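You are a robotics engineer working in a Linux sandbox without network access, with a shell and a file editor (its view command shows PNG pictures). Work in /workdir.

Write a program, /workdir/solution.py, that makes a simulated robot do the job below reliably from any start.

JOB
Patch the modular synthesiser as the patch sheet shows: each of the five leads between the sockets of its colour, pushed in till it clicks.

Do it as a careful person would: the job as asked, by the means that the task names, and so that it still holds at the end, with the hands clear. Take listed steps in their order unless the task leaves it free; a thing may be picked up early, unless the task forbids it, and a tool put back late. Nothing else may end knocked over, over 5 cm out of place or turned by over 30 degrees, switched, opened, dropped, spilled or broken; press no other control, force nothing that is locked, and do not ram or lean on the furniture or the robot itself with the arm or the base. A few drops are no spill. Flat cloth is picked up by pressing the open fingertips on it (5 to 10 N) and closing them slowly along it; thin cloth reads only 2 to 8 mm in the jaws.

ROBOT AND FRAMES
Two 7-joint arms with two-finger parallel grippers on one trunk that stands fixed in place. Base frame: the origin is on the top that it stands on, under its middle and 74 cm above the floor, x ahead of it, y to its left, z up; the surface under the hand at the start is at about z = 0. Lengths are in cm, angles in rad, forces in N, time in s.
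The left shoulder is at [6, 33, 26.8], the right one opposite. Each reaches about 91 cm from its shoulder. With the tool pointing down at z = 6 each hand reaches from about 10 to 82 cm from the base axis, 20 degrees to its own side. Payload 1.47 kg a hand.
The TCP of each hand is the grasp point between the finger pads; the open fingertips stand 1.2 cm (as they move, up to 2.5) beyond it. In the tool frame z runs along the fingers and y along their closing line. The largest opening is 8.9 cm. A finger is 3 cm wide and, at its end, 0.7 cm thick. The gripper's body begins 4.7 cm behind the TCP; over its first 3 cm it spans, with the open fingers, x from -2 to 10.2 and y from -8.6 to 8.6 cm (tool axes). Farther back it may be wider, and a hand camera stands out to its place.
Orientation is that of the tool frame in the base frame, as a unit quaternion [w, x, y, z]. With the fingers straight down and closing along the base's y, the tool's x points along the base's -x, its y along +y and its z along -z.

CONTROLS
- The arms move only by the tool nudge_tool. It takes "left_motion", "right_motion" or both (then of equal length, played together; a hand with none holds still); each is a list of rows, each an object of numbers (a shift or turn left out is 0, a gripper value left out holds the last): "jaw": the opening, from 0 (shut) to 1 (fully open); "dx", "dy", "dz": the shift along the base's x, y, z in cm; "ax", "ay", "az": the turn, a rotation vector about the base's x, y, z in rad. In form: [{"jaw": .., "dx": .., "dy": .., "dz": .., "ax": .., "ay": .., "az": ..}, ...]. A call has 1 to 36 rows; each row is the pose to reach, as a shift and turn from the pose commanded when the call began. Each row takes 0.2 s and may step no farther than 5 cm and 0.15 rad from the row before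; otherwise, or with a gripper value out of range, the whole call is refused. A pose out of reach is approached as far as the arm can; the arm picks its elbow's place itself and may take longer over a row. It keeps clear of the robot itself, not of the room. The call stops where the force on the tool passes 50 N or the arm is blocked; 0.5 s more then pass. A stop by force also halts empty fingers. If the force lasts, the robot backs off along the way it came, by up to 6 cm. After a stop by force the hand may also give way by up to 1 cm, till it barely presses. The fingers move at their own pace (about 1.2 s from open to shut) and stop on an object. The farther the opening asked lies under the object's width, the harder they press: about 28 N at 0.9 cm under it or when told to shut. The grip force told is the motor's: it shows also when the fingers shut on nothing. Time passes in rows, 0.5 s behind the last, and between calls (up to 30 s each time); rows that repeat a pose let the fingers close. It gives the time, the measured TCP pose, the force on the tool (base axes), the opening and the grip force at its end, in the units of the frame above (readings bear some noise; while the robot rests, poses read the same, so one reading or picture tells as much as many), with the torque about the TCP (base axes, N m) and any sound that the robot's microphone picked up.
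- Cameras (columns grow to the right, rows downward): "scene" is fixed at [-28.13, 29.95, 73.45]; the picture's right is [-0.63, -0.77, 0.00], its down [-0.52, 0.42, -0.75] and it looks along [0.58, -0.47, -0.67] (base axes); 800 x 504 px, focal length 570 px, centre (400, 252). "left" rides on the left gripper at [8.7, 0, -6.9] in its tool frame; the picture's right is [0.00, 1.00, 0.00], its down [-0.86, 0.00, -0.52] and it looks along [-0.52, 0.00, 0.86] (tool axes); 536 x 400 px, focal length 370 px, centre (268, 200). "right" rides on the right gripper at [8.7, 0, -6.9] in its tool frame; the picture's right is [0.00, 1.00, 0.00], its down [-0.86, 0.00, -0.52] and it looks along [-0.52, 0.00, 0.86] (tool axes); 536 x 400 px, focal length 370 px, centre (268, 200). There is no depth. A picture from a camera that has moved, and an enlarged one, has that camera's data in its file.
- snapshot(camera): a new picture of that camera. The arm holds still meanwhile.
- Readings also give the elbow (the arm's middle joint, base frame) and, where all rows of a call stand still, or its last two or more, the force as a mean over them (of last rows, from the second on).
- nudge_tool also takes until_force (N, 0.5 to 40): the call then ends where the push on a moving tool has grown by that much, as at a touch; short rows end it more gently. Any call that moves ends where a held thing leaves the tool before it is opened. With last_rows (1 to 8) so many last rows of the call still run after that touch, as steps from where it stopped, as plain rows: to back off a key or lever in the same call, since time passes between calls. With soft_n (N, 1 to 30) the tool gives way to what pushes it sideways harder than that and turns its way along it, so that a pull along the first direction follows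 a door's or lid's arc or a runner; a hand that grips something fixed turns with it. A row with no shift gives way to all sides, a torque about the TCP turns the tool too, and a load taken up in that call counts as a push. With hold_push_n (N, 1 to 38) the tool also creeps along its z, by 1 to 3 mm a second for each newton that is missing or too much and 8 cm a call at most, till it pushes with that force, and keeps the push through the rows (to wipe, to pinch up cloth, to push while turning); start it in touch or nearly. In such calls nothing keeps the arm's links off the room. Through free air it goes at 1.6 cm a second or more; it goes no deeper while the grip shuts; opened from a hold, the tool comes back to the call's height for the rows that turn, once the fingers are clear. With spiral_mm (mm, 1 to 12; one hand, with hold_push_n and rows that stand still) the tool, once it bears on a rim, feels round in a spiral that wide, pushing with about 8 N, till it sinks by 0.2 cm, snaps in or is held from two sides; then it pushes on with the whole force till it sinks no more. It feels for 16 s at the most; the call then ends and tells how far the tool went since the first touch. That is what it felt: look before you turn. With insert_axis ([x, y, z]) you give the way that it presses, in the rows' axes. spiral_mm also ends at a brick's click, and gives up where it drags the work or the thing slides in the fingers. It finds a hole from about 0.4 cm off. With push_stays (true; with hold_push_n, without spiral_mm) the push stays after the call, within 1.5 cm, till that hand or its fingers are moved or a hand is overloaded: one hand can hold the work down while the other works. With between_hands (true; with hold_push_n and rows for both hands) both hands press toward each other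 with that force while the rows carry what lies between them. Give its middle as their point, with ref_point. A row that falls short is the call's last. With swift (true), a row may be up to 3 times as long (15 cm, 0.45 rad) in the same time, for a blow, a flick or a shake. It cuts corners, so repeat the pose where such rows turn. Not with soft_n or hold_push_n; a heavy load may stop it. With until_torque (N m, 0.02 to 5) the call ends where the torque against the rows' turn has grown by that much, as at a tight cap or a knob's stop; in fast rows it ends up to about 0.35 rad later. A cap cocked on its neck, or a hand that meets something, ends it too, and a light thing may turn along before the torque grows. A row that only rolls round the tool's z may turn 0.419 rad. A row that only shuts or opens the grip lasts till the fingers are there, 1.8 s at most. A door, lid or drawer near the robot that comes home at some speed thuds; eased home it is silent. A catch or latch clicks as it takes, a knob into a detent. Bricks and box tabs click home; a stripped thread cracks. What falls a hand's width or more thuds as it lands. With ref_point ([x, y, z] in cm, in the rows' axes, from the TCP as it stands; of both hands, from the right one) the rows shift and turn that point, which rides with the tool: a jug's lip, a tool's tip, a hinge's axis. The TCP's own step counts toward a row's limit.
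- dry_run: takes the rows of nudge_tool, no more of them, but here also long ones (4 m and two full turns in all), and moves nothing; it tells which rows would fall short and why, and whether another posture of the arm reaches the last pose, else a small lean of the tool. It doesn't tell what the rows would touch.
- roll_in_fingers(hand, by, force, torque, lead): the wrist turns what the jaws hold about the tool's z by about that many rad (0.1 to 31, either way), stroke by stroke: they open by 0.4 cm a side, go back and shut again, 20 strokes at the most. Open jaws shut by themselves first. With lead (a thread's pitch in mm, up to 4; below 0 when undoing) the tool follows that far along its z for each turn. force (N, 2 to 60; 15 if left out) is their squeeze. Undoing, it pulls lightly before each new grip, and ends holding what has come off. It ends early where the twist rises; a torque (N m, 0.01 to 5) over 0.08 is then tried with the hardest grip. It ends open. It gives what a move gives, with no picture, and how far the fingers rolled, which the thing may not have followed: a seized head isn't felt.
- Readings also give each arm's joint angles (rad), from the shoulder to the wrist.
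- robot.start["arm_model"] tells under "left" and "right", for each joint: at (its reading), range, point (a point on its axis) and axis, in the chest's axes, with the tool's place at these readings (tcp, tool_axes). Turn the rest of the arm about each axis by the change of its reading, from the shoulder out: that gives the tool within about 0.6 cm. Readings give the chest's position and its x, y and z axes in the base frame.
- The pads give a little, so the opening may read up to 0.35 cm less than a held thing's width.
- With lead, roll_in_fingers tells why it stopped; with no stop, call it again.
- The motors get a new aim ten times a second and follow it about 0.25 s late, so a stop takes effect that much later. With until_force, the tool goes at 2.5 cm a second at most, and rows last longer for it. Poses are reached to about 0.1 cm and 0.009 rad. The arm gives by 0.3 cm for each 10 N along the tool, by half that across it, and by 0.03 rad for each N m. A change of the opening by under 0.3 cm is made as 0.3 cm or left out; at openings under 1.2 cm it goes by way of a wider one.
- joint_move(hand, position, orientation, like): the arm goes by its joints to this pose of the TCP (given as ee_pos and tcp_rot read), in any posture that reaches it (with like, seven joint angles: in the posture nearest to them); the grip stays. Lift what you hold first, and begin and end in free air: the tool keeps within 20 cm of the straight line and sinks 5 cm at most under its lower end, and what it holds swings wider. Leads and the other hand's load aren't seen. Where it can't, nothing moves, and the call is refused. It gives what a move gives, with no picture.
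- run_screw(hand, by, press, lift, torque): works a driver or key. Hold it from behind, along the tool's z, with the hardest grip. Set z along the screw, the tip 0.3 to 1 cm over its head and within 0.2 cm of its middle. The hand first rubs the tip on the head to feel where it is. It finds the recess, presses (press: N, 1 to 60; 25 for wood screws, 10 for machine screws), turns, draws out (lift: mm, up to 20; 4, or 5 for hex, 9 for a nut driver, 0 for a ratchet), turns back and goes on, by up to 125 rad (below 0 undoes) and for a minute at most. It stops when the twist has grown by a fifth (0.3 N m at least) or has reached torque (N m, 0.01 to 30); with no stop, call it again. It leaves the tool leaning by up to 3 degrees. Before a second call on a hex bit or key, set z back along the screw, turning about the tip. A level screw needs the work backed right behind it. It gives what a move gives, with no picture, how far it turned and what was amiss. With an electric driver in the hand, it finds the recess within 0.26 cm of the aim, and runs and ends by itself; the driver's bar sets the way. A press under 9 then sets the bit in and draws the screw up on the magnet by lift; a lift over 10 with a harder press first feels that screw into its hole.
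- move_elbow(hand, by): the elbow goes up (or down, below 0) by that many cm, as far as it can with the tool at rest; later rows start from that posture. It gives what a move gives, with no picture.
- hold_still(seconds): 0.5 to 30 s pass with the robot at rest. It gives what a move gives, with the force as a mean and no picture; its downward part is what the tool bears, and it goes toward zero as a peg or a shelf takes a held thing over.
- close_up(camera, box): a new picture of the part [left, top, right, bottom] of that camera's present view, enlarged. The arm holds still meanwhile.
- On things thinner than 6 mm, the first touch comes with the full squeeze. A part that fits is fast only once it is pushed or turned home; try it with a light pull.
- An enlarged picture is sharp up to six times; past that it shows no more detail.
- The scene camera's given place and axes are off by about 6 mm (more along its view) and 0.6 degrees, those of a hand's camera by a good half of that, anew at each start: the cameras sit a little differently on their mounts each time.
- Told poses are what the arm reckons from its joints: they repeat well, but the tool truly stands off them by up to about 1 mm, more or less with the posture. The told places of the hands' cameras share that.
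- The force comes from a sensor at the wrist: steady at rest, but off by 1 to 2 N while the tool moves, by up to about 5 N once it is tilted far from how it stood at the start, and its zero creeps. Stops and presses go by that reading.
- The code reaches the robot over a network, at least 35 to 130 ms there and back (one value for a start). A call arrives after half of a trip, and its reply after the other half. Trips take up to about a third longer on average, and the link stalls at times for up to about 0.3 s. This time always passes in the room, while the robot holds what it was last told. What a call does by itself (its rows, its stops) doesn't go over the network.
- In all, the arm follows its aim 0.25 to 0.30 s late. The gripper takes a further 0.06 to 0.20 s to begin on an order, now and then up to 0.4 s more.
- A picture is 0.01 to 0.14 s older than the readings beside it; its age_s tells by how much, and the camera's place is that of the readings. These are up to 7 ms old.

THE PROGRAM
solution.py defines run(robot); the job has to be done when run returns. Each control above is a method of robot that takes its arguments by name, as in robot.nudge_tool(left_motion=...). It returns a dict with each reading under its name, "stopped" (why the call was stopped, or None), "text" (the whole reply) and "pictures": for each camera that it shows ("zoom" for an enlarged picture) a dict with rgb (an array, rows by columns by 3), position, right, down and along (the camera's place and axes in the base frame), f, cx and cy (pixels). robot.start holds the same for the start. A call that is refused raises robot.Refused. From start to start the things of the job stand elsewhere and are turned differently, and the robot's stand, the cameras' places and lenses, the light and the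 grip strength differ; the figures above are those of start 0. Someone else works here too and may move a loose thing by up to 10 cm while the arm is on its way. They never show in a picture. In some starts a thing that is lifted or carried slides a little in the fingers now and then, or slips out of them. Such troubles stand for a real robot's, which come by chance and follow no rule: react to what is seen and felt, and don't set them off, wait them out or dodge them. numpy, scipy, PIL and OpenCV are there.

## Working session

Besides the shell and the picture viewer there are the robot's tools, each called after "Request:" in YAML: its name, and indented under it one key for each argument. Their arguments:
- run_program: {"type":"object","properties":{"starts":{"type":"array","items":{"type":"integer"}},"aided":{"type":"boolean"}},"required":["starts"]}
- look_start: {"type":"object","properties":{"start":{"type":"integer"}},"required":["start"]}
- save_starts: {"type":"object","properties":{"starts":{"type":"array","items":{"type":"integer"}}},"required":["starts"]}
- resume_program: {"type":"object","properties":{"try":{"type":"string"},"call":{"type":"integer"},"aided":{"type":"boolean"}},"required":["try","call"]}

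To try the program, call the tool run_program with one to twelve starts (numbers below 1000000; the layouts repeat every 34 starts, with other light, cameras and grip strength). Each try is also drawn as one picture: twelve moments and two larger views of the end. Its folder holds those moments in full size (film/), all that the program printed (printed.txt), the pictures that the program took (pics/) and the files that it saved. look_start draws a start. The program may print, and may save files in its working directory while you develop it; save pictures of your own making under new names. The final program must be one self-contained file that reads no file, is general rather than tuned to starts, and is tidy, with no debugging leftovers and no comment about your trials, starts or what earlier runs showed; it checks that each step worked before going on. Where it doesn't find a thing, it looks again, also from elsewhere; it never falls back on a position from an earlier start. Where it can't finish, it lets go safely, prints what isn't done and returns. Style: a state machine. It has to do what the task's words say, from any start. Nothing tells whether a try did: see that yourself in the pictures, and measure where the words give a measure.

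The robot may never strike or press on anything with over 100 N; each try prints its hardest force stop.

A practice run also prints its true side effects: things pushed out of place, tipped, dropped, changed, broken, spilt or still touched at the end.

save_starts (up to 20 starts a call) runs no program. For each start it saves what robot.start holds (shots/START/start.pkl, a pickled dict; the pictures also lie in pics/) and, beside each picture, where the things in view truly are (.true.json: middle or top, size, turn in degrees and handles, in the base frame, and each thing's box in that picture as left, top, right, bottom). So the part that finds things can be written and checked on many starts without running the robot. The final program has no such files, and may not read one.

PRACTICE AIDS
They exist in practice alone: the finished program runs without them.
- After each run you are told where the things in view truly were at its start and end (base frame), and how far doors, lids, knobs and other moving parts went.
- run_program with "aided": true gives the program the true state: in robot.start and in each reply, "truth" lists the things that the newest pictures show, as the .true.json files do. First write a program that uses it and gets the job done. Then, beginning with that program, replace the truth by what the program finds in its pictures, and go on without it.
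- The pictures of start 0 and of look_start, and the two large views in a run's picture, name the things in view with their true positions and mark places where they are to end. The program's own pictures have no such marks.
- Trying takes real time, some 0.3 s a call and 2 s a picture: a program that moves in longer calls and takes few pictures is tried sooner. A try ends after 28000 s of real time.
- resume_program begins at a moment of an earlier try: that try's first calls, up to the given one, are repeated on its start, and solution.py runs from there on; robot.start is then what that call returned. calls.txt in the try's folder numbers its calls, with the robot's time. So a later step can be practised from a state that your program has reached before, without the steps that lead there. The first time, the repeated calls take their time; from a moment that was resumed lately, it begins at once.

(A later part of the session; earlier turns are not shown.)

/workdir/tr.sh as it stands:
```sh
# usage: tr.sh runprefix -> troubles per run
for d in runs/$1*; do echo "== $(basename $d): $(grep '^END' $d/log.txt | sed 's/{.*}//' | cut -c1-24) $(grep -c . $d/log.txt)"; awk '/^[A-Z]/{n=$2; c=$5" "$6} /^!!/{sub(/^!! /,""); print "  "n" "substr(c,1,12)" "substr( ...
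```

```bash
cd /workdir && head -c 5000 tmp/all.txt; grep -c '!!' tmp/all.txt; bash tr.sh 037 | cut -c1-220 | head -40
```

```text
 0  wL *gR0/-38 gR yR9/0 rR bR | 588s 313c gap 0.3 cpu 49
 1  wL gR yR<3 [-8. -1. 14.  7.]> *rR180/25 rR *bL0/-38 bR | 616s 323c gap 0.3 cpu 17
 2  FREE 1.12 [0.  4.4] 0.23 *wL0/-38^ wL *gR0/-25 gR *yL0/-38 yL *rR0/-25<2 [-12.   1.   4.  -4.]> rR<2 [  7. -15.  20.   0.]> *bL0/-25 bR | 711s 370c gap 0.1 cpu 83
 3  *gR0/-38 gR yR9/-8 *rR0/-38<1 [-14.   8.   4.   0.]>^ rL-9/0 *bL0/-25^ bR | 596s 308c gap 0.1 cpu 100
 4  FREE 1.11 [2.2 3.8] 0.24 *wL0/-38 wL *gR0/-25 gR *yL0/-38<1 [-10.  -7.   4.   0.]>^ yL rR<2 [-12.  -0.  20.   0.]> *bL0/-25 bL0/-8 | 660s 348c gap 0.1 cpu 61
 5  *wL0/-38 wR *gR0/-38 gR yL *rR0/-25 rR bL0/-8 | 627s 325c gap 0.1 cpu 61
 6  wL *gR0/-25 gR yL rR bR | 573s 300c gap 0.1 cpu 45
 7  *wL0/-38 wL *gR0/25^ gL yR rR bR | 635s 332c gap -0.2 cpu 61
 8  wL0/-8 *gR0/-38 gR yL *rR0/-38^ rR-9/-8 bL0/-8 | 613s 319c gap 0.1 cpu 54
 9  wL yL rR *bL0/-38 bR | 472s 247c gap 0.2 cpu 22
10  wL0/-8 *gR0/-38 gR yR *rR180/37 rR bR16/0 | 597s 316c gap 0.5 cpu 40
11  FREE 1.13 [ 0.  -4.4] 0.06 wL0/-8 *gR-12/-38^ gL yR<1 [-4. -0.  4. 21.]> rR *bL0/-25 bR | 638s 334c gap 0.2 cpu 74
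12  FREE 0.84 [1.3 2.3] 0.15 wL16/-8 *gR0/-38 gR yL rR9/0<-0 [-20.  -1.  20. -16.]> *bL0/-25<2 [ 10.  16.   4. -84.]>^ bR | 654s 334c gap 0.1 cpu 103
13  FREE 0.37 [0.  2.6] 0.00 *wL0/-25 wL *gR0/-38 gR *yL0/-25 yL9/0 *rR0/-25^ rL-9/0 *bL0/37^ bL | 708s 372c gap 0.1 cpu 103
14  *wL0/-25 wL gR *rR0/-25 rR bL9/0 | 492s 256c gap 0.1 cpu 28
15  *wL0/-25 wL *gR0/-25 gR yL *rR0/-25 rR *bL0/-38 bL0/-8 | 631s 328c gap 0.1 cpu 38
16  *wL0/-25 wL gR *yL0/-38 yL *rR0/-25 rR *bL0/-25 bL | 621s 329c gap 0.1 cpu 35
17  FREE 0.49 [ 0.  -2.6] 0.04 *wL0/-25 wL *gR0/-25^ gL yR<1 [-6.  1.  4. 21.]> rR0/-8 *bL0/-38 bL | 650s 340c gap 0.1 cpu 36
18  wL gR0/-8 yL *rR0/-25 rR *bL0/-38 bR | 594s 312c gap 0.1 cpu 30
19  wL *gR12/-38 gR *yL180/25 yR rL *bL^ bR | 663s 340c gap 0.2 cpu 83
20  wL gR yR *bL^ bR | 490s 255c gap 0.2 cpu 61
21  wL gR0/-8 yL rR *bL0/-38 bR | 575s 300c gap 0.1 cpu 20
22  *wL0/-38^ wL *gR0/-38^ gR yL rR0/-8 bR9/0 | 625s 320c gap 0.1 cpu 46
23  wL9/-8 *gR180/37 gR yR *rR0/-38 rR *bL0/-38 bR | 630s 331c gap 0.2 cpu 25
24  FREE 1.08 [0.  4.4] 0.00 *wL0/-38 wL *gR0/37^ gL *yR yR rR bR | 659s 345c gap 0.3 cpu 57
25  FREE 1.07 [0.  4.4] 0.00 wL *gR0/-38^ gR yR *rR0/-25 rR *bL0/-25 bR | 642s 331c gap 0.1 cpu 48
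26  *wL0/-38 wL *gR0/-38 gR yL rR bR | 595s 312c gap 0.1 cpu 43
27  wL *gR180/37 gR yL0/-8 rR *bL0/-38 bL | 581s 306c gap 0.1 cpu 21
28  *wL0/-38 wL16/0 *gR0/-38 gR yR rR0/-8 bR | 607s 320c gap 0.3 cpu 43
29  *wL0/-38 wL *gR180/25 gR *yL0/-38 yL0/-8 *rR0/-25 rR *bL0/-25 bL | 642s 340c gap 0.1 cpu 31
30  wL gR0/-8 yR *rR0/-38 rR *bL180/37 bL0/-8 | 605s 315c gap 0.1 cpu 21
31  FREE 1.05 [-1.3 -2.3] 0.11 wL9/-8 *gR^ gL yL<3 [-8. -4. 20. 27.]> *rR0/-25<2 []>^ rR *bL180/37 bR | 655s 340c gap 0.1 cpu 45
32  FREE 1.12 [0.  4.4] 0.14 *wL0/-25 wL gR0/-8 yR<-3 [-4. -0.  4. 22.]> *rR0/-38 rR *bL0/37^ bL | 640s 337c gap 0.2 cpu 35
33  *wL0/-25 wL yL rR bL | 474s 249c gap 0.1 cpu 26
0
== 037_start100: END 2  426.5 650.9854073 48
  #74 yellow right PICK: the yellow lead is caught
== 037_start17: END 2  300.1 506.2855205 35
== 037_start38: END 2  310.8 497.3043482 38
== 037_start45: END 2  303.9 521.5185322 36
== 037_start66: END 2  485.1 725.1719546 52
  #72 yellow right PICK: the yellow lead is caught
== 037_start70: END 0  428.0 645.4079601 46
  #73 red right CLEAR: the red lead is caught
  #141 red right CATCH: the red plug does not hang in view
  #170 red right CATCH: the red plug does not hang in view
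  #200 red right CATCH: the red plug does not hang in view
== 037_start72: END 2  313.7 518.7754535 38
== 037_start79: END 2  312.7 491.2811198 36
== 037_start80: END 2  334.6 532.6929214 38
== 037_start99: END 2  312.5 522.7255201 36
```

```bash
cd /workdir; wc -l src/*.py; cat seg.sh; cat tr.sh
```

```text
   229 src/a_geom.py
   365 src/b_motion.py
    71 src/c_view.py
   107 src/d_synth.py
    53 src/e_sheet.py
   346 src/f_plug.py
   165 src/g_eyes.py
   446 src/h_plan.py
   627 src/j_job.py
  2409 total
# usage: seg.sh run from to : log lines for states whose call number lies in from..to
awk -v a=$2 -v b=$3 '/^[A-Z]/{n=substr($2,2)+0} n>=a && n<=b' runs/$1/log.txt | grep -v "^CHOOSE" | sed "s/stopped in row [0-9]* (\w* hand): //; s/the force on the tool changed by as much as[^[]*/TOUCH /; s/it sank and bears again[^[]*/SANK /; s/the force on the tool passed its limit/LIMIT/; s/\[\] \[(//; s/ real=[0-9]*//" | cut -c1-${4:-130}
# usage: tr.sh runprefix -> troubles per run
for d in runs/$1*; do echo "== $(basename $d): $(grep '^END' $d/log.txt | sed 's/{.*}//' | cut -c1-24) $(grep -c . $d/log.txt)"; awk '/^[A-Z]/{n=$2; c=$5" "$6} /^!!/{sub(/^!! /,""); print "  "n" "substr(c,1,12)" "substr($0,1,80)}' $d/log.txt; done
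```

```bash
cd /workdir && bash seg.sh 037_start70 0 230 230; ls runs/037_start70 | head -80 | tr '\n' ' '
```

```text
SURVEY #0 t=0 None left 
   [22.12  1.48  0.  ] 3.3977213091313967 set() {'red': [([8.0, -11.0],), ([8.0, -15.0],)], 'yellow': [([16.0, 30.0],), ([17.0, 26.0],)], 'green': [([25.0, -30.0],), ([24.0, -26.0],)], 'blue': [([23.0, 33.0], 'yellow'), ([22.0, 37
FREE #44 t=79 None left 
   snag ['red'] {'green': np.float64(0.0), 'red': np.float64(1.11), 'white': np.float64(0.0), 'yellow': np.float64(0.0), 'blue': np.float64(0.0)}
   #52 TOUCH 'left', [20.3, 16.89, 7.59], [0.2, 0.4, 0.5], 2.6)] 
   #54 TOUCH 'right', [23.01, -13.98, 7.33], [-0.4, -0.3, 1.0], 2.6)] 
   CARRY [0.  4.4 0. ] {'left': array([20.3, 17. ,  7.6,  3.4, 13.1, -0. ]), 'right': array([  23. ,  -13.9,    7.4, -356.4,   -0.2,    0.2])}
      (array([20.09, 21.22,  7.62]), array([-7.3, -3.6,  3.8])) (array([22.83, -9.69,  7.37]), array([-7.4, -2.3,  6. ]))
SEARCH #61 t=121 None left 
   [21.92  5.75  0.  ] 3.3370526014476747 set() {'red': [([8.0, -11.0],), ([8.0, -15.0],)], 'yellow': [([16.0, 30.0],), ([17.0, 26.0],)], 'green': [([25.0, -30.0],), ([24.0, -26.0],)], 'blue': [([23.0, 33.0], 'yellow'), ([22.0, 37
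CLEAR #73 t=137 red right ['barrel', (0, -25)]
   #78 refine_lying 0.95 [  7.99 -10.69   0.59] [-1.   -0.01 -0.01] err [ 0.09  0.02 -0.  ] tilt 90/90
   DRAW under 2.1 [-8.  1.  4.  0.  0.  0.]
   #88 TOUCH 'right', [15.7, -14.06, 9.46], [-0.6, 0.1, -0.5], 1.15)] 
!! CLEAR: the red lead is caught
RECOVER #90 t=178 red right 
SEARCH #98 t=191 red right 
   [22.12  5.77  0.  ] 3.619831147575527 set() {'red': [([3.0, -18.0],), ([8.0, -11.0], 'red')], 'yellow': [([16.0, 30.0],), ([17.0, 26.0],)], 'green': [([25.0, -30.0],), ([24.0, -26.0],)], 'blue': [([23.0, 33.0], 'yellow'), ([22.
CLEAR #111 t=210 red right ['barrel', (0, -25)]
   #117 refine_lying 0.94 [  3.04 -17.79   0.56] [-0.56 -0.83 -0.03] err [ 0.04  0.05 -0.01] tilt 88/90
   DRAW under 2.0 []
PUT_BACK #122 t=229 red left 
PICK #131 t=278 red right ['pin', (0, 0)]
   #134 refine_lying 0.85 [ 24.9  -17.39   0.6 ] [-0.3   0.95 -0.  ] err [ 0.17 -0.15 -0.2 ] tilt 90/72
CATCH #141 t=308 red right 
   plug_in_air none
   plug_in_air none
   plug_in_air none
!! CATCH: the red plug does not hang in view
RECOVER #162 t=341 red right 
CATCH #170 t=354 red right 
   plug_in_air none
   plug_in_air none
   plug_in_air none
!! CATCH: the red plug does not hang in view
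RECOVER #191 t=381 red right 
CATCH #200 t=394 red right 
   plug_in_air none
   plug_in_air none
   plug_in_air none
!! CATCH: the red plug does not hang in view
END 0 {} 428.0 645.4079601764679
calls.txt film film.png job000.pk job044.pk job061.pk job073.pk job090.pk job098.pk job111.pk job122.pk job131.pk job141.pk job162.pk job170.pk job191.pk job200.pk log.txt pics printed.txt solution.py v009_survey_None.pkl v011_survey_None.pkl v013_survey_None.pkl v015_survey_None.pkl v017_survey_None.pkl v019_survey_None.pkl v021_survey_None.pkl v023_survey_None.pkl v025_survey_None.pkl v031_survey_None.pkl v033_survey_None.pkl v035_survey_None.pkl v037_survey_None.pkl v039_survey_None.pkl v041_survey_None.pkl v043_survey_None.pkl v068_search_None.pkl v078_clear_red.pkl v104_search_red.pkl v106_search_red.pkl v108_search_red.pkl v117_clear_red.pkl v134_pick_red.pkl v149_catch_red.pkl v151_catch_red.pkl v154_catch_red.pkl v156_catch_red.pkl v159_catch_red.pkl v161_catch_red.pkl v178_catch_red.pkl v180_catch_red.pkl v183_catch_red.pkl v185_catch_red.pkl v188_catch_red.pkl v190_catch_red.pkl v208_catch_red.pkl v210_catch_red.pkl v213_catch_red.pkl v215_catch_red.pkl v218_catch_red.pkl v220_catch_red.pkl 
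```

```bash
cd /workdir && cat src/j_job.py
```

```text
# ------------------------------------------------------------------ the job

MOST_STEPS, MOST_TROUBLES, MOST_TRIES = 160, 25, 12
ENTERED = 0.55  # a pin that is this deep is in its socket
PUSHES = (28, 30, 32, 34, 0)  # the forces of the pushes on a plug, till it is home


class State(enum.Enum):
    SURVEY = enum.auto()
    SEARCH = enum.auto()
    CHOOSE = enum.auto()
    FREE = enum.auto()
    CLEAR = enum.auto()
    PICK = enum.auto()
    CATCH = enum.auto()
    INSERT_FIRST = enum.auto()
    TAKE = enum.auto()
    INSERT_SECOND = enum.auto()
    VERIFY = enum.auto()
    RECOVER = enum.auto()
    UNPLUG = enum.auto()
    PUT_BACK = enum.auto()
    FINISH = enum.auto()
    DONE = enum.auto()


class Job:
    """The state machine.  Each state is the method of its name, and gives the next state."""

    def __init__(self, robot):
        self.room = Room()
        self.arms = Arms(robot, self.room)
        self.eyes = Eyes(self.arms, self.room)
        self.plan = Planner(self.arms, self.room)
        self.state = State.SURVEY
        self.steps = self.troubles = 0
        self.tries = dict.fromkeys(COLOURS, 0)
        self.patch, self.surveyed = None, set()
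        self.seated = {}
        self.lying = {colour: [] for colour in COLOURS}
        self.piles, self.failed = set(), []
        # The middle lines of the leads' loops, whether a foot may hold one, and how often the lead in work has jammed.
        self.loops, self.snagged, self.jams = {}, True, 0
        # The synthesiser's own place, and how often it may still be lifted.
        self.place, self.lifts = None, 3
        # The lead in work: who holds and who inserts, and where its plugs sit in their hands.
        self.colour = self.ends = self.target = self.pinched = self.hanging = self.held = None
        self.holder, self.inserter = self.holders = HANDS
        self.setbacks, self.missed = 0, []

    def run(self):
        while self.state is not State.DONE:
            self.step()

    def step(self):
        self.steps += 1
        if self.steps > MOST_STEPS or self.troubles > MOST_TROUBLES:
            self.state = State.FINISH
        try:
            self.state = getattr(self, self.state.name.lower())()
        except Trouble as trouble:
            print(f"{self.state.name}: {trouble}")
            self.troubles += 1
            self.setbacks += 1
            self.state = State.RECOVER

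    def missing(self):
        """The leads that are not in yet: from right to left, and short ones before those that arch over them."""
        ranks = {c: (SOCKETS[ends, 1].max(), -SOCKETS[ends, 1].min()) for c, ends in self.patch.items()}
        return sorted((c for c, ends in self.patch.items() if any(i not in self.seated for i in ends)),
                      key=ranks.get)

    def ends_for(self, holder):
        """The sockets of the lead in work, in the order in which they are filled."""
        return sorted(self.patch[self.colour], key=lambda i: (i not in self.seated, SIDE[holder] * SOCKETS[i][1]))

    # Finding things.

    def survey(self):
        """Find the synthesiser, read the sheet and note where the plugs lie."""
        arms = self.arms
        if self.steps == 1:
            arms.move({h: shifted(arms.pose[h], (-8 * (arms.pose[h][0] > 25), 0, 7)) for h in HANDS})
        for hand in HANDS:
            arms.go_home(hand)
        hand = HANDS[self.troubles % 2 - 1]
        self.eyes.find_synth(hand)
        self.patch = self.patch or self.eyes.read_patch(hand)
        for hand in (hand, OTHER[hand]):
            if hand not in self.surveyed:
                self.eyes.calibrate(hand)
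                self.scan(hand)
                self.surveyed.add(hand)
            arms.go_home(hand)
        self.place = self.room.synth.origin
        return State.CHOOSE

    def search(self):
        """Look over the table again for leads that are not where they were."""
        self.relocate(self.holder)
        for hand in (self.holder, self.inserter):
            if not all(self.lying[colour] for colour in self.missing()):
                self.scan(hand, thorough=True)
            self.arms.go_home(hand)
        for colour in self.missing():
            self.tries[colour] += 3 * (not self.lying[colour])
        return State.CHOOSE

    def relocate(self, hand):
        """Find the synthesiser anew from above."""
        self.arms.go_home(OTHER[hand])
        if not any(self.eyes.place_synth(view, 0.3, self.seated) for view in self.eyes.panel_views(hand)):
            self.eyes.find_synth(hand)

    def scan(self, hand, thorough=False):
        """Note the plugs that lie on one hand's side."""
        for count, view in enumerate(self.eyes.table_views(hand), 1):
            self.note(view)
            counts = [len(self.lying[colour]) for colour in self.missing()]
            if count >= 2 and 1 not in counts and not (thorough and 0 in counts):
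                break

    def note(self, view, sure=None):
        """Note the plugs that a picture shows.  `sure` is one of the lead in work that is already known."""
        found = {colour: self.eyes.lying_plugs(view, colour)[:2] for colour in self.missing()}
        if sure:
            found[self.colour] = distinct([sure] + found[self.colour], 1.15)[:2]
        self.piles |= tangles(view, found)
        for colour, plugs in found.items():
            for plug in self.lying[colour]:
                if all(np.linalg.norm(plug.front - new.front) > 2.5 for new in plugs):
                    plugs.append(plug)
            self.lying[colour] = plugs[:2]
            if len(lead_line(plugs[:2])):
                self.loops[colour] = lead_line(plugs[:2])

    def choose(self):
        """Decide on the next lead, the plug to take and the hand that takes it."""
        todo = [colour for colour in self.missing() if self.tries[colour] < MOST_TRIES]
        if not todo or "pop" in self.arms.sounds:
            return State.VERIFY
        if self.snagged and self.lifts:
            return State.FREE
        for colour in todo:
            if any(socket in self.seated for socket in self.patch[colour]):
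                self.colour, self.setbacks = colour, 0
                self.tries[colour] += 2
                return State.UNPLUG
        seen = [colour for colour in todo if self.lying[colour]]
        if not seen:
            return State.SEARCH
        self.colour = min(seen, key=lambda c: sum((upper, c) in self.piles for upper in seen) + self.tries[c] // 3)
        self.tries[self.colour] += 1
        self.setbacks, self.missed, self.hanging = 0, [], HANGING
        self.holders = self.plan.holders(self.ends_for, self.seated)
        for plug in self.lying[self.colour]:
            plug.neighbours &= set(todo)
        way = first(self.plan.seizures(self.lying[self.colour], self.holders, self.others(), self.failed))
        if way is None:
            self.lying[self.colour] = []
            raise Trouble(f"the {self.colour} lead is out of reach")
        self.holder, direct, *self.target = way
        self.inserter, self.ends = OTHER[self.holder], self.ends_for(self.holder)
        return State.PICK if direct else State.CLEAR

    # Taking a lead from the table.

    def seize(self):
        """Close the holder's fingers on the chosen plug.  Gives it in their frame, or None if it lies otherwise."""
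        arms, hand, (expected, part, angles, posture) = self.arms, self.holder, self.target
        _, radius, jaw = PARTS_TO_TAKE[part]
        arms.go_home(self.inserter)
        arms.grip(hand, LOOK_JAW)
        self.swing(hand, posture)
        self.lying[self.colour].remove(expected)
        foreseen = table_grip(expected, part, angles, self.others())[1]
        plug, view = self.eyes.refine_lying(hand, self.colour, expected)
        self.failed.append((part, (plug or expected).front))
        if plug is None:
            arms.grip(hand, OPENING)
            self.note(self.eyes.look(hand))
            return None
        self.note(view, plug)
        grip, overlap = table_grip(plug, part, angles, [other for other in self.others() if other is not plug])
        _, near, _ = table_approach(grip, 0)
        if overlap > foreseen + 0.1 or part == "pin" and plug.neighbours \
                or not arms.can_follow(hand, [near, grip], jaw):
            return None
        self.lying[self.colour] = []
        arms.move({hand: near}, jaw, rest=3)
        if arms.move({hand: shifted(grip, 1.2 * UP)}, step=1.0, until_force=4):
            raise Trouble("something is in the way of the plug")
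        if arms.move({hand: grip}, step=0.15, until_force=3):
            arms.move({hand: shifted(arms.pose[hand], 0.1 * UP)})
        arms.grip(hand, 0)
        self.expect_width(hand, radius)
        return between_pads(plug.in_tool(arms.pose[hand]))

    def swing(self, hand, posture, floor=0.0, cord=NO_CORD):
        """Bring an arm to a posture, with its tool above `floor` and clear of the points of a cord."""
        self.room.cord = cord
        try:
            if not self.arms.swing(hand, posture, lambda place: place[2] > floor):
                raise Trouble(f"the {hand} hand has no clear way")
        finally:
            self.room.cord = NO_CORD

    def holds(self, hand, radius):
        return -0.2 < self.arms.width[hand] - 2 * radius < 0.15

    def expect_width(self, hand, radius):
        if not self.holds(hand, radius):
            raise Trouble(f"the {hand} hand does not hold the {self.colour} plug")

    def draw(self, hand, poses):
        """Move a hand that holds a lead, but do not pull hard on it.  If it keeps jamming, a foot may hold it."""
        for pose in poses:
            if self.arms.move({hand: pose}, step=1.5, until_force=7):
                self.jams += 1
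                start = self.target[0].front * (1, 1, 0)
                foot = min(self.room.synth.to_base(FEET), key=lambda foot: np.linalg.norm(foot - start))
                if self.jams % 3 == 0 and np.linalg.norm(foot - start) < 22:
                    self.loops[self.colour], self.snagged = np.linspace(start, foot, 20), True
                raise Trouble(f"the {self.colour} lead is caught")

    def draw_out(self, hand, held, rises):
        """Draw a lead from under the synthesiser.  Tells whether it lay there."""
        poses = self.plan.drawing_out(hand, held, self.loops.get(self.colour, NO_CORD), rises)
        self.draw(hand, poses)
        return bool(poses)

    def draw_up(self, hand):
        """Lift a lead till it hangs free."""
        self.draw(hand, self.plan.lift(hand))
        self.loops.pop(self.colour, None)
        self.jams = 0

    @contextlib.contextmanager
    def or_back(self, hand):
        """If what is done with it fails, a plug just taken from the table goes back there."""
        down = self.arms.pose[hand]
        try:
            yield
        except Trouble:
            if self.holds(hand, PIN_RADIUS) or self.holds(hand, BARREL_RADIUS):
                self.arms.move({hand: shifted(down, 1.0 * UP)}, step=1.5, until_force=6)
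            raise

    def others(self):
        return [plug for colour in self.missing() for plug in self.lying[colour]]

    def set_down(self, hand, held, steps):
        """Lay a held plug on the table and leave it there."""
        arms = self.arms
        self.draw(hand, steps[:-1])
        arms.move({hand: steps[-1]}, step=0.3, until_force=3)
        laid = held.in_base(arms.pose[hand])
        self.lying[self.colour] = [Plug(np.r_[laid.front[:2], BARREL_RADIUS], heading(azimuth_of(laid.axis)))]
        arms.grip(hand, arms.width[hand] + 1.2)
        arms.leave(hand, [shifted(arms.pose[hand], 12 * UP)])

    def clear(self):
        """Move a plug to where its pin can be pinched."""
        others = [plug for plug in self.others() if plug is not self.target[0]]
        # The lead's other plug follows along its cord.
        others += [Plug(plug.along(10), plug.axis) for plug in self.lying[self.colour] if plug in others]
        held = self.seize()
        if held is None:
            return State.CHOOSE
        with self.or_back(self.holder):
            self.draw_out(self.holder, held, (4,))
            steps = self.plan.clearing(self.holder, held, self.holders, others)
            if steps:
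                self.set_down(self.holder, held, steps)
                return State.CHOOSE
        self.held, self.holder, self.inserter = held, self.inserter, self.holder
        return State.PUT_BACK

    def pick(self):
        """The holder pinches a plug's pin and lifts the lead off the table."""
        arms, hand = self.arms, self.holder
        pinched = self.seize()
        if pinched is None:
            return State.CHOOSE
        with self.or_back(hand):
            if not self.draw_out(hand, pinched, (20, 14, 9, 4)):
                self.draw(hand, [shifted(arms.pose[hand], 5.5 * UP)])
            self.draw_up(hand)
        self.pinched = pinched
        return State.CATCH

    def free(self):
        """Where a foot of the synthesiser may hold a lead, both hands lift it by its cheeks and set it down aside."""
        arms = self.arms
        for berth in self.plan.berths(self.place, self.loops.values()):
            plan = self.plan.shifting(berth, self.others())
            if plan:
                break
        else:
            self.snagged = False
            return State.CHOOSE
        self.lifts -= 1
        for hand in HANDS:
            arms.go_home(hand)
        for hand, (posture, _) in plan.items():
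            arms.grip(hand, BARREL_JAW)
            self.swing(hand, posture)
        for hand, (_, (_, near, touch)) in plan.items():
            if arms.move({hand: near}, step=1.5, until_force=4) \
                    or not arms.move({hand: shifted(touch, -0.8 * UP)}, step=0.08, attempts=0, until_force=2.5):
                raise Trouble(f"the {hand} hand does not meet the panel")
        if any(abs(arms.grip(hand, 0) - CHEEK_THICKNESS) > 0.2 for hand in HANDS):
            raise Trouble("the hands get no hold on the synthesiser")
        arms.carry(berth - self.room.synth.origin)
        self.room.synth, self.snagged = Frame(*berth[:2], self.room.synth.yaw), False
        for hand in HANDS:
            arms.grip(hand, BARREL_JAW)
        arms.move({hand: shifted(arms.pose[hand], 13 * UP) for hand in HANDS}, step=2.5, attempts=0)
        return State.SEARCH

    # Plugging a lead in.

    def catch(self):
        """The inserter takes the plug that hangs free."""
        arms, holder, hand = self.arms, self.holder, self.inserter
        plan = first(self.plan.catches(holder, self.ends, self.seated, self.pinched, self.hanging, self.missed))
        if plan is None:
            raise Trouble("there is no place to catch the plug")
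        hang, azimuth, postures = plan
        self.swing(holder, postures[holder], min(LIFT_Z, arms.pose[holder][2], hang[2]) - 3)
        arms.grip(hand, LOOK_JAW)
        self.swing(hand, postures[hand], cord=hanging_cord(self.hanging, hang))
        self.missed.append(azimuth - hang[3])
        plug, seen = self.hanging_plug(azimuth)
        self.hanging = plug.in_tool(arms.pose[holder])
        grip = catch_grip(plug, azimuth)
        if grip is None or not arms.can_follow(hand, catch_approach(grip)[2:], CATCH_JAW):
            self.missed.pop()
            raise Trouble(f"the {self.colour} plug hangs awry")
        slant = slant_of(plug.in_tool(grip))
        plug, _ = self.eyes.plug_in_air(hand, self.colour, plug, catch_approach(grip)[2:3], (0.2, 0.2, 0.2, 6), seen)
        if plug is None:
            if not self.setbacks:
                self.missed.pop()
            raise Trouble(f"the {self.colour} plug does not hang still")
        self.grasp(plug, barrel_grip(plug, azimuth, max(slant, CATCH_SLANT)))
        self.missed.pop()
        return State.INSERT_FIRST

    def hanging_plug(self, azimuth):
        """Find the hanging plug from two sides.  It may still swing, and a kinked cord holds it higher and aside."""
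        expected = self.hanging.in_base(self.arms.pose[self.holder])
        for wait, rise, doubt in ((1, 0, (2.2, 2.2, 0.8, 6)), (3, 1, (3.2, 3.2, 1.5, 9)), (5, 3, (3.2, 3.2, 2, 10))):
            self.arms.call("hold_still", seconds=wait)
            self.expect_width(self.holder, PIN_RADIUS)
            guess = Plug(expected.front + rise * UP, expected.axis)
            poses = catch_approach(barrel_grip(guess, azimuth, CATCH_SLANT))[:2]
            if self.arms.can_follow(self.inserter, poses):
                plug, seen = self.eyes.plug_in_air(self.inserter, self.colour, guess, poses, doubt)
                if plug is not None:
                    return plug, seen
        raise Trouble(f"the {self.colour} plug does not hang in view")

    def grasp(self, plug, grip, jaw=CATCH_JAW):
        """Close the inserter's fingers on a plug's barrel."""
        arms, hand = self.arms, self.inserter
        if abs(arms.width[hand] - jaw) > 0.3:
            arms.grip(hand, jaw)
        if arms.move({hand: grip}, step=1.0, until_force=4):
            raise Trouble("something is in the way of the plug")
        held = between_pads(plug.in_tool(arms.pose[hand]))
        arms.grip(hand, 0)
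        self.expect_width(hand, BARREL_RADIUS)
        self.held = held

    def insert_first(self):
        arms, socket = self.arms, self.ends[0]
        for steps, postures in self.plan.carries(self.holder, socket, self.held, self.seated, arms.q):
            if first(self.plan.takes(self.holder, self.ends, self.seated, self.pinched, postures)):
                break
        else:
            raise Trouble("there is no way to the socket")
        for step in steps[:2]:
            arms.move(step, step=2.5)
            self.expect_width(self.holder, PIN_RADIUS)
        self.insert(socket, {self.holder: steps[2][self.holder]})
        here = arms.pose[self.inserter]
        arms.leave(self.inserter, [shifted(here, 7 * heading(here[3]) + 2 * UP)])
        return State.TAKE

    def take(self):
        """The inserter takes the second plug over from the holder."""
        arms, holder, hand = self.arms, self.holder, self.inserter
        plan = first(self.plan.takes(holder, self.ends, self.seated, self.pinched, arms.q))
        if plan is None:
            raise Trouble("there is no place to hand the plug over")
        offer, angles, posture = plan
        arms.move({holder: offer}, step=2.5)
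        plug = self.pinched.in_base(arms.pose[holder])
        self.swing(hand, posture, cord=np.array([self.plan.socket(self.ends[0], z) for z in range(4, 20, 2)]
                                                + [plug.along(-d) for d in (0, 2, 4)]))
        arms.grip(hand, LOOK_JAW)
        self.expect_width(holder, PIN_RADIUS)
        seen, _ = self.eyes.plug_in_air(hand, self.colour, plug, take_approach(barrel_grip(plug, *angles))[1:3],
                                        (0.4, 0.4, 0.4, 9))
        if seen is None and not self.setbacks:
            raise Trouble(f"the {self.colour} plug is not to be seen")
        plug = seen or plug
        self.pinched = plug.in_tool(arms.pose[holder])
        grip = take_grip(plug, angles, arms.pose[holder])
        if grip is None or not arms.can_follow(hand, take_approach(grip)[3:], BARREL_JAW):
            raise Trouble(f"the {self.colour} plug has turned in the fingers")
        arms.move({hand: take_approach(grip)[3]}, BARREL_JAW)
        self.grasp(plug, grip, BARREL_JAW)
        self.pinched = None
        arms.grip(holder, PIN_JAW)
        arms.move({holder: backed(arms.pose[holder], x=3, z=-3)}, step=1.5)
        arms.go_home(holder)
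        return State.INSERT_SECOND

    def insert_second(self):
        arms, hand = self.arms, self.inserter
        anchor = self.plan.socket(self.ends[0], 3)
        # Where no straight way leads there, the arm changes its posture within the cord's reach.
        poses = self.plan.second(hand, self.ends, self.held, self.seated, arms.q) or first(
            poses for poses in self.plan.descents(self.ends, self.held, self.seated)
            if arms.travel(hand, shifted(poses[0], 3 * UP), poses, BARREL_JAW,
                           lambda place: np.linalg.norm(place - anchor) < 24))
        if poses is None:
            raise Trouble("there is no way to the socket")
        for pose in poses[:2]:
            arms.move({hand: pose}, step=2.0)
        self.insert(self.ends[1], {})
        return State.CHOOSE

    def insert(self, socket, escort):
        """Push the held plug home from above its socket, and leave it."""
        arms, hand = self.arms, self.inserter
        self.expect_width(hand, BARREL_RADIUS)
        view = self.eyes.look(hand)
        if not self.eyes.follow_synth(view, self.seated) and self.setbacks % 2 == 0:
            self.eyes.place_synth(view, 0.3, self.seated)
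            raise Trouble("the synthesiser has moved")
        self.plan.tried.append((socket, arms.pose[hand][3]))
        mouth = self.aim(socket, escort)
        if not self.push(mouth):
            raise Trouble(f"the {self.colour} plug does not click in")
        self.seated[socket], self.held, self.setbacks = self.colour, None, 0
        self.room.cord_height = 20.0
        arms.leave(hand, retreat(arms.pose[hand]))

    def aim(self, socket, escort):
        """Find where the pin's tip is, by a touch on the panel and a look.  Gives the socket's mouth."""
        arms, hand = self.arms, self.inserter
        azimuth = arms.pose[hand][3]

        def tip_at(point):
            return upright(self.held, point + PIN_LENGTH * UP, azimuth)

        spot = self.plan.spot(socket)
        if arms.move({hand: tip_at(spot + 1.2 * UP), **escort}, step=1.5, until_force=5):
            arms.move({hand: shifted(arms.pose[hand], 0.3 * UP)})
        if not arms.move({hand: tip_at(spot - 1.0 * UP)}, step=0.1, until_force=3):
            raise Trouble("the pin does not meet the panel")
        touch = arms.pose[hand]
        arms.move({hand: shifted(touch, self.plan.socket(socket, 0.8) - spot)}, step=0.6, rest=1)
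        held, view = self.eyes.held_plug(hand, self.colour, self.held, PANEL_Z + arms.pose[hand][2] - touch[2])
        if held.score > 0.52:
            self.held = held
        if held is not self.held or not 0 < slant_of(held) < 38:
            raise Trouble(f"the {self.colour} plug sits badly in the fingers")
        return self.eyes.socket_place(view, socket)

    def push(self, mouth):
        """Bring the pin gently into its socket, push hard, and let go.  Tells whether it clicked home."""
        arms, hand = self.arms, self.inserter
        slant = slant_of(self.held) + (-0.5, -4, 3)[self.setbacks % 3]
        above = pose_at(mouth + 0.25 * UP, arms.pose[hand][3], slant, ref=self.held.along(PIN_LENGTH))
        arms.move({hand: above}, step=0.3, until_force=3)
        self.expect_width(hand, BARREL_RADIUS)
        arms.sounds.discard("snap")
        zero = arms.force[hand]
        arms.move({hand: shifted(above, -1.5 * UP)}, step=0.08, attempts=0, until_force=10)
        if self.depth() < ENTERED:
            arms.move({hand: shifted(arms.pose[hand], max(0, self.depth()) * UP)})
            arms.feel_for_hole(hand, 6 if self.setbacks else 4)
        if self.depth() < ENTERED:
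            return False
        for attempt, force in enumerate(PUSHES):
            if attempt or not self.firm():
                arms.grip(hand, BARREL_JAW)
                standing = self.eyes.standing_plug(hand, self.colour, mouth)
                if "snap" in arms.sounds and standing.front[2] < PANEL_Z + 0.15 + 0.2 * (self.setbacks > 3):
                    return True
                grip = barrel_grip(standing, above[3], TAKE_SLANT, spare=0.5 if attempt else 0.3)
                arms.move({hand: grip}, step=1.0)
                self.held, zero = between_pads(standing.in_tool(arms.pose[hand])), arms.force[hand]
                arms.grip(hand, 0)
                self.expect_width(hand, BARREL_RADIUS)
            if attempt and force:
                self.rock(mouth, (-1) ** attempt)
            if force:
                arms.press(hand, zero, force, lowest_corner(arms.pose[hand]) - PANEL_Z)
        return False

    def rock(self, mouth, sign):
        """Rock the held plug in its socket, so that it does not bind on one side."""
        arms, hand = self.arms, self.inserter
        azimuth, tilt, roll = arms.pose[hand][3:]
        pivot = to_tool(arms.pose[hand], mouth - 0.5 * UP)
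        for lean in (3.5, -3.5, 0):
            arms.move({hand: pose_at(mouth - 0.5 * UP, azimuth, tilt + sign * lean, roll, pivot)}, rest=1, attempts=0)

    def firm(self):
        """Whether the held plug can be pushed home as it sits in the fingers."""
        pose = self.arms.pose[self.inserter]
        return slant_of(self.held) < 19 and lowest_corner(pose) > self.held.in_base(pose).front[2] + 0.05

    def depth(self):
        """How far the held plug's tip is under the panel."""
        return PANEL_Z - self.held.in_base(self.arms.pose[self.inserter]).along(PIN_LENGTH)[2]

    # Checking and putting things right.

    def verify(self):
        """See from above that no plug has come out again."""
        self.relocate(self.inserter)
        popped = "pop" in self.arms.sounds
        self.arms.sounds.clear()
        empty = self.eyes.empty_sockets(self.inserter, self.seated, 1 if popped else 3)
        # A white plug in the shade looks much like a bare socket, so it takes a sound to doubt it.
        for socket in [i for i in empty if self.seated[i] != "white"] or (empty[-1:] if popped else []):
            print(f"The {self.seated.pop(socket)} lead has come out.")
        return State.CHOOSE if any(self.tries[c] < MOST_TRIES for c in self.missing()) else State.FINISH

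    def withdraw(self, hand):
        """Open a hand and take it out of the way."""
        arms = self.arms
        if not arms.at_home(hand):
            arms.grip(hand, max(BARREL_JAW, arms.width[hand]))
            arms.leave(hand, retreat(arms.pose[hand]))
            arms.go_home(hand)

    def recover(self):
        """Take the empty hands out of the way, and go on from what the others still hold."""
        arms = self.arms
        arms.call("hold_still", seconds=1)
        started = self.ends is not None and [socket in self.seated for socket in self.ends] == [True, False]
        if self.held and self.holds(self.inserter, BARREL_RADIUS):
            heard = set(arms.sounds)
            arms.leave(self.inserter, [shifted(arms.pose[self.inserter], max(0, self.depth() + 4) * UP)])
            arms.sounds = heard
        else:
            self.held = None
        if self.held and (self.setbacks > 6 or not 0 < slant_of(self.held) < 38):
            self.held = None
        if not self.holds(self.holder, PIN_RADIUS) or self.setbacks > 6:
            self.pinched = None
        if self.held and not started and self.pinched and self.setbacks % 3 == 0:
            self.held = None
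        if not self.held:
            self.withdraw(self.inserter)
        if self.pinched:
            return State.TAKE if started else State.INSERT_FIRST if self.held else State.CATCH
        self.withdraw(self.holder)
        if self.held:
            return State.INSERT_SECOND if started else State.PUT_BACK
        if len(self.surveyed) < 2:
            return State.SURVEY
        return State.CHOOSE if started else State.SEARCH

    def unplug(self):
        """Pull out the one seated plug of a lead whose other plug is loose."""
        self.ends = self.ends_for(self.holder)
        arms, socket = self.arms, self.ends[0]
        self.relocate(self.inserter)
        held, taken = held_at(CATCH_SLANT), set(self.seated) - {socket}
        mate = self.plan.socket(socket) + (0, SIDE[self.holder], 0)
        for hand, azimuth in itertools.product((self.inserter, self.holder),
                                               self.plan.azimuths(socket, held, mate, taken)):
            _, grip, near, above = self.plan.descent(socket, held, azimuth, ())
            if first(arms.stances(hand, above, arms.home, [near, grip, shifted(grip, 30 * UP)], BARREL_JAW)):
                break
        else:
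            raise Trouble("there is no way to the plug")
        self.holder, self.inserter = OTHER[hand], hand
        arms.go_home(self.holder)
        arms.grip(hand, CATCH_JAW)
        if not arms.travel(hand, above, [near, grip, shifted(grip, 30 * UP)], BARREL_JAW):
            raise Trouble("there is no way to the plug")
        arms.move({hand: near}, step=1.5)
        self.grasp(Plug(self.plan.socket(socket), -UP), grip)
        arms.move({hand: shifted(grip, 2.5 * UP)}, step=0.5)
        arms.sounds.discard("pop")
        del self.seated[socket]
        return State.PUT_BACK

    def put_back(self):
        """Lay the lead that hangs from the inserter on the table, to begin anew with it."""
        arms, hand = self.arms, self.inserter
        self.lying[self.colour] = []
        holders = self.plan.holders(self.ends_for, self.seated)
        posture, steps = self.plan.laying(hand, self.held, holders, self.others())
        if arms.pose[hand][2] < 12:
            arms.leave(hand, [shifted(arms.pose[hand], 5 * UP)])
        self.draw_up(hand)
        self.swing(hand, posture, LIFT_Z - 4)
        self.set_down(hand, self.held, steps)
        self.held = None
        return State.CHOOSE

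    def finish(self):
        """Take both hands clear and tell what is not done."""
        for hand in (self.inserter, self.holder):
            try:
                self.withdraw(hand)
            except Trouble as trouble:
                print(trouble)
        missing = self.missing() if self.patch else COLOURS
        print("Not patched: " + ", ".join(missing) if missing else "All five leads are patched.")
        return State.DONE


def run(robot):
    Job(robot).run()
```

```bash
cd /workdir && python sc.py 037s70:v149 037s70:v151 037s70:v159 037s70:v161 037s70:v134 037s70:v117 && ls runs/037_start70/film | head -20
```

```text
00_0s.png
01_25s.png
02_59s.png
03_85s.png
04_110s.png
05_135s.png
06_174s.png
07_202s.png
08_253s.png
09_308s.png
10_381s.png
11_429s.png
```

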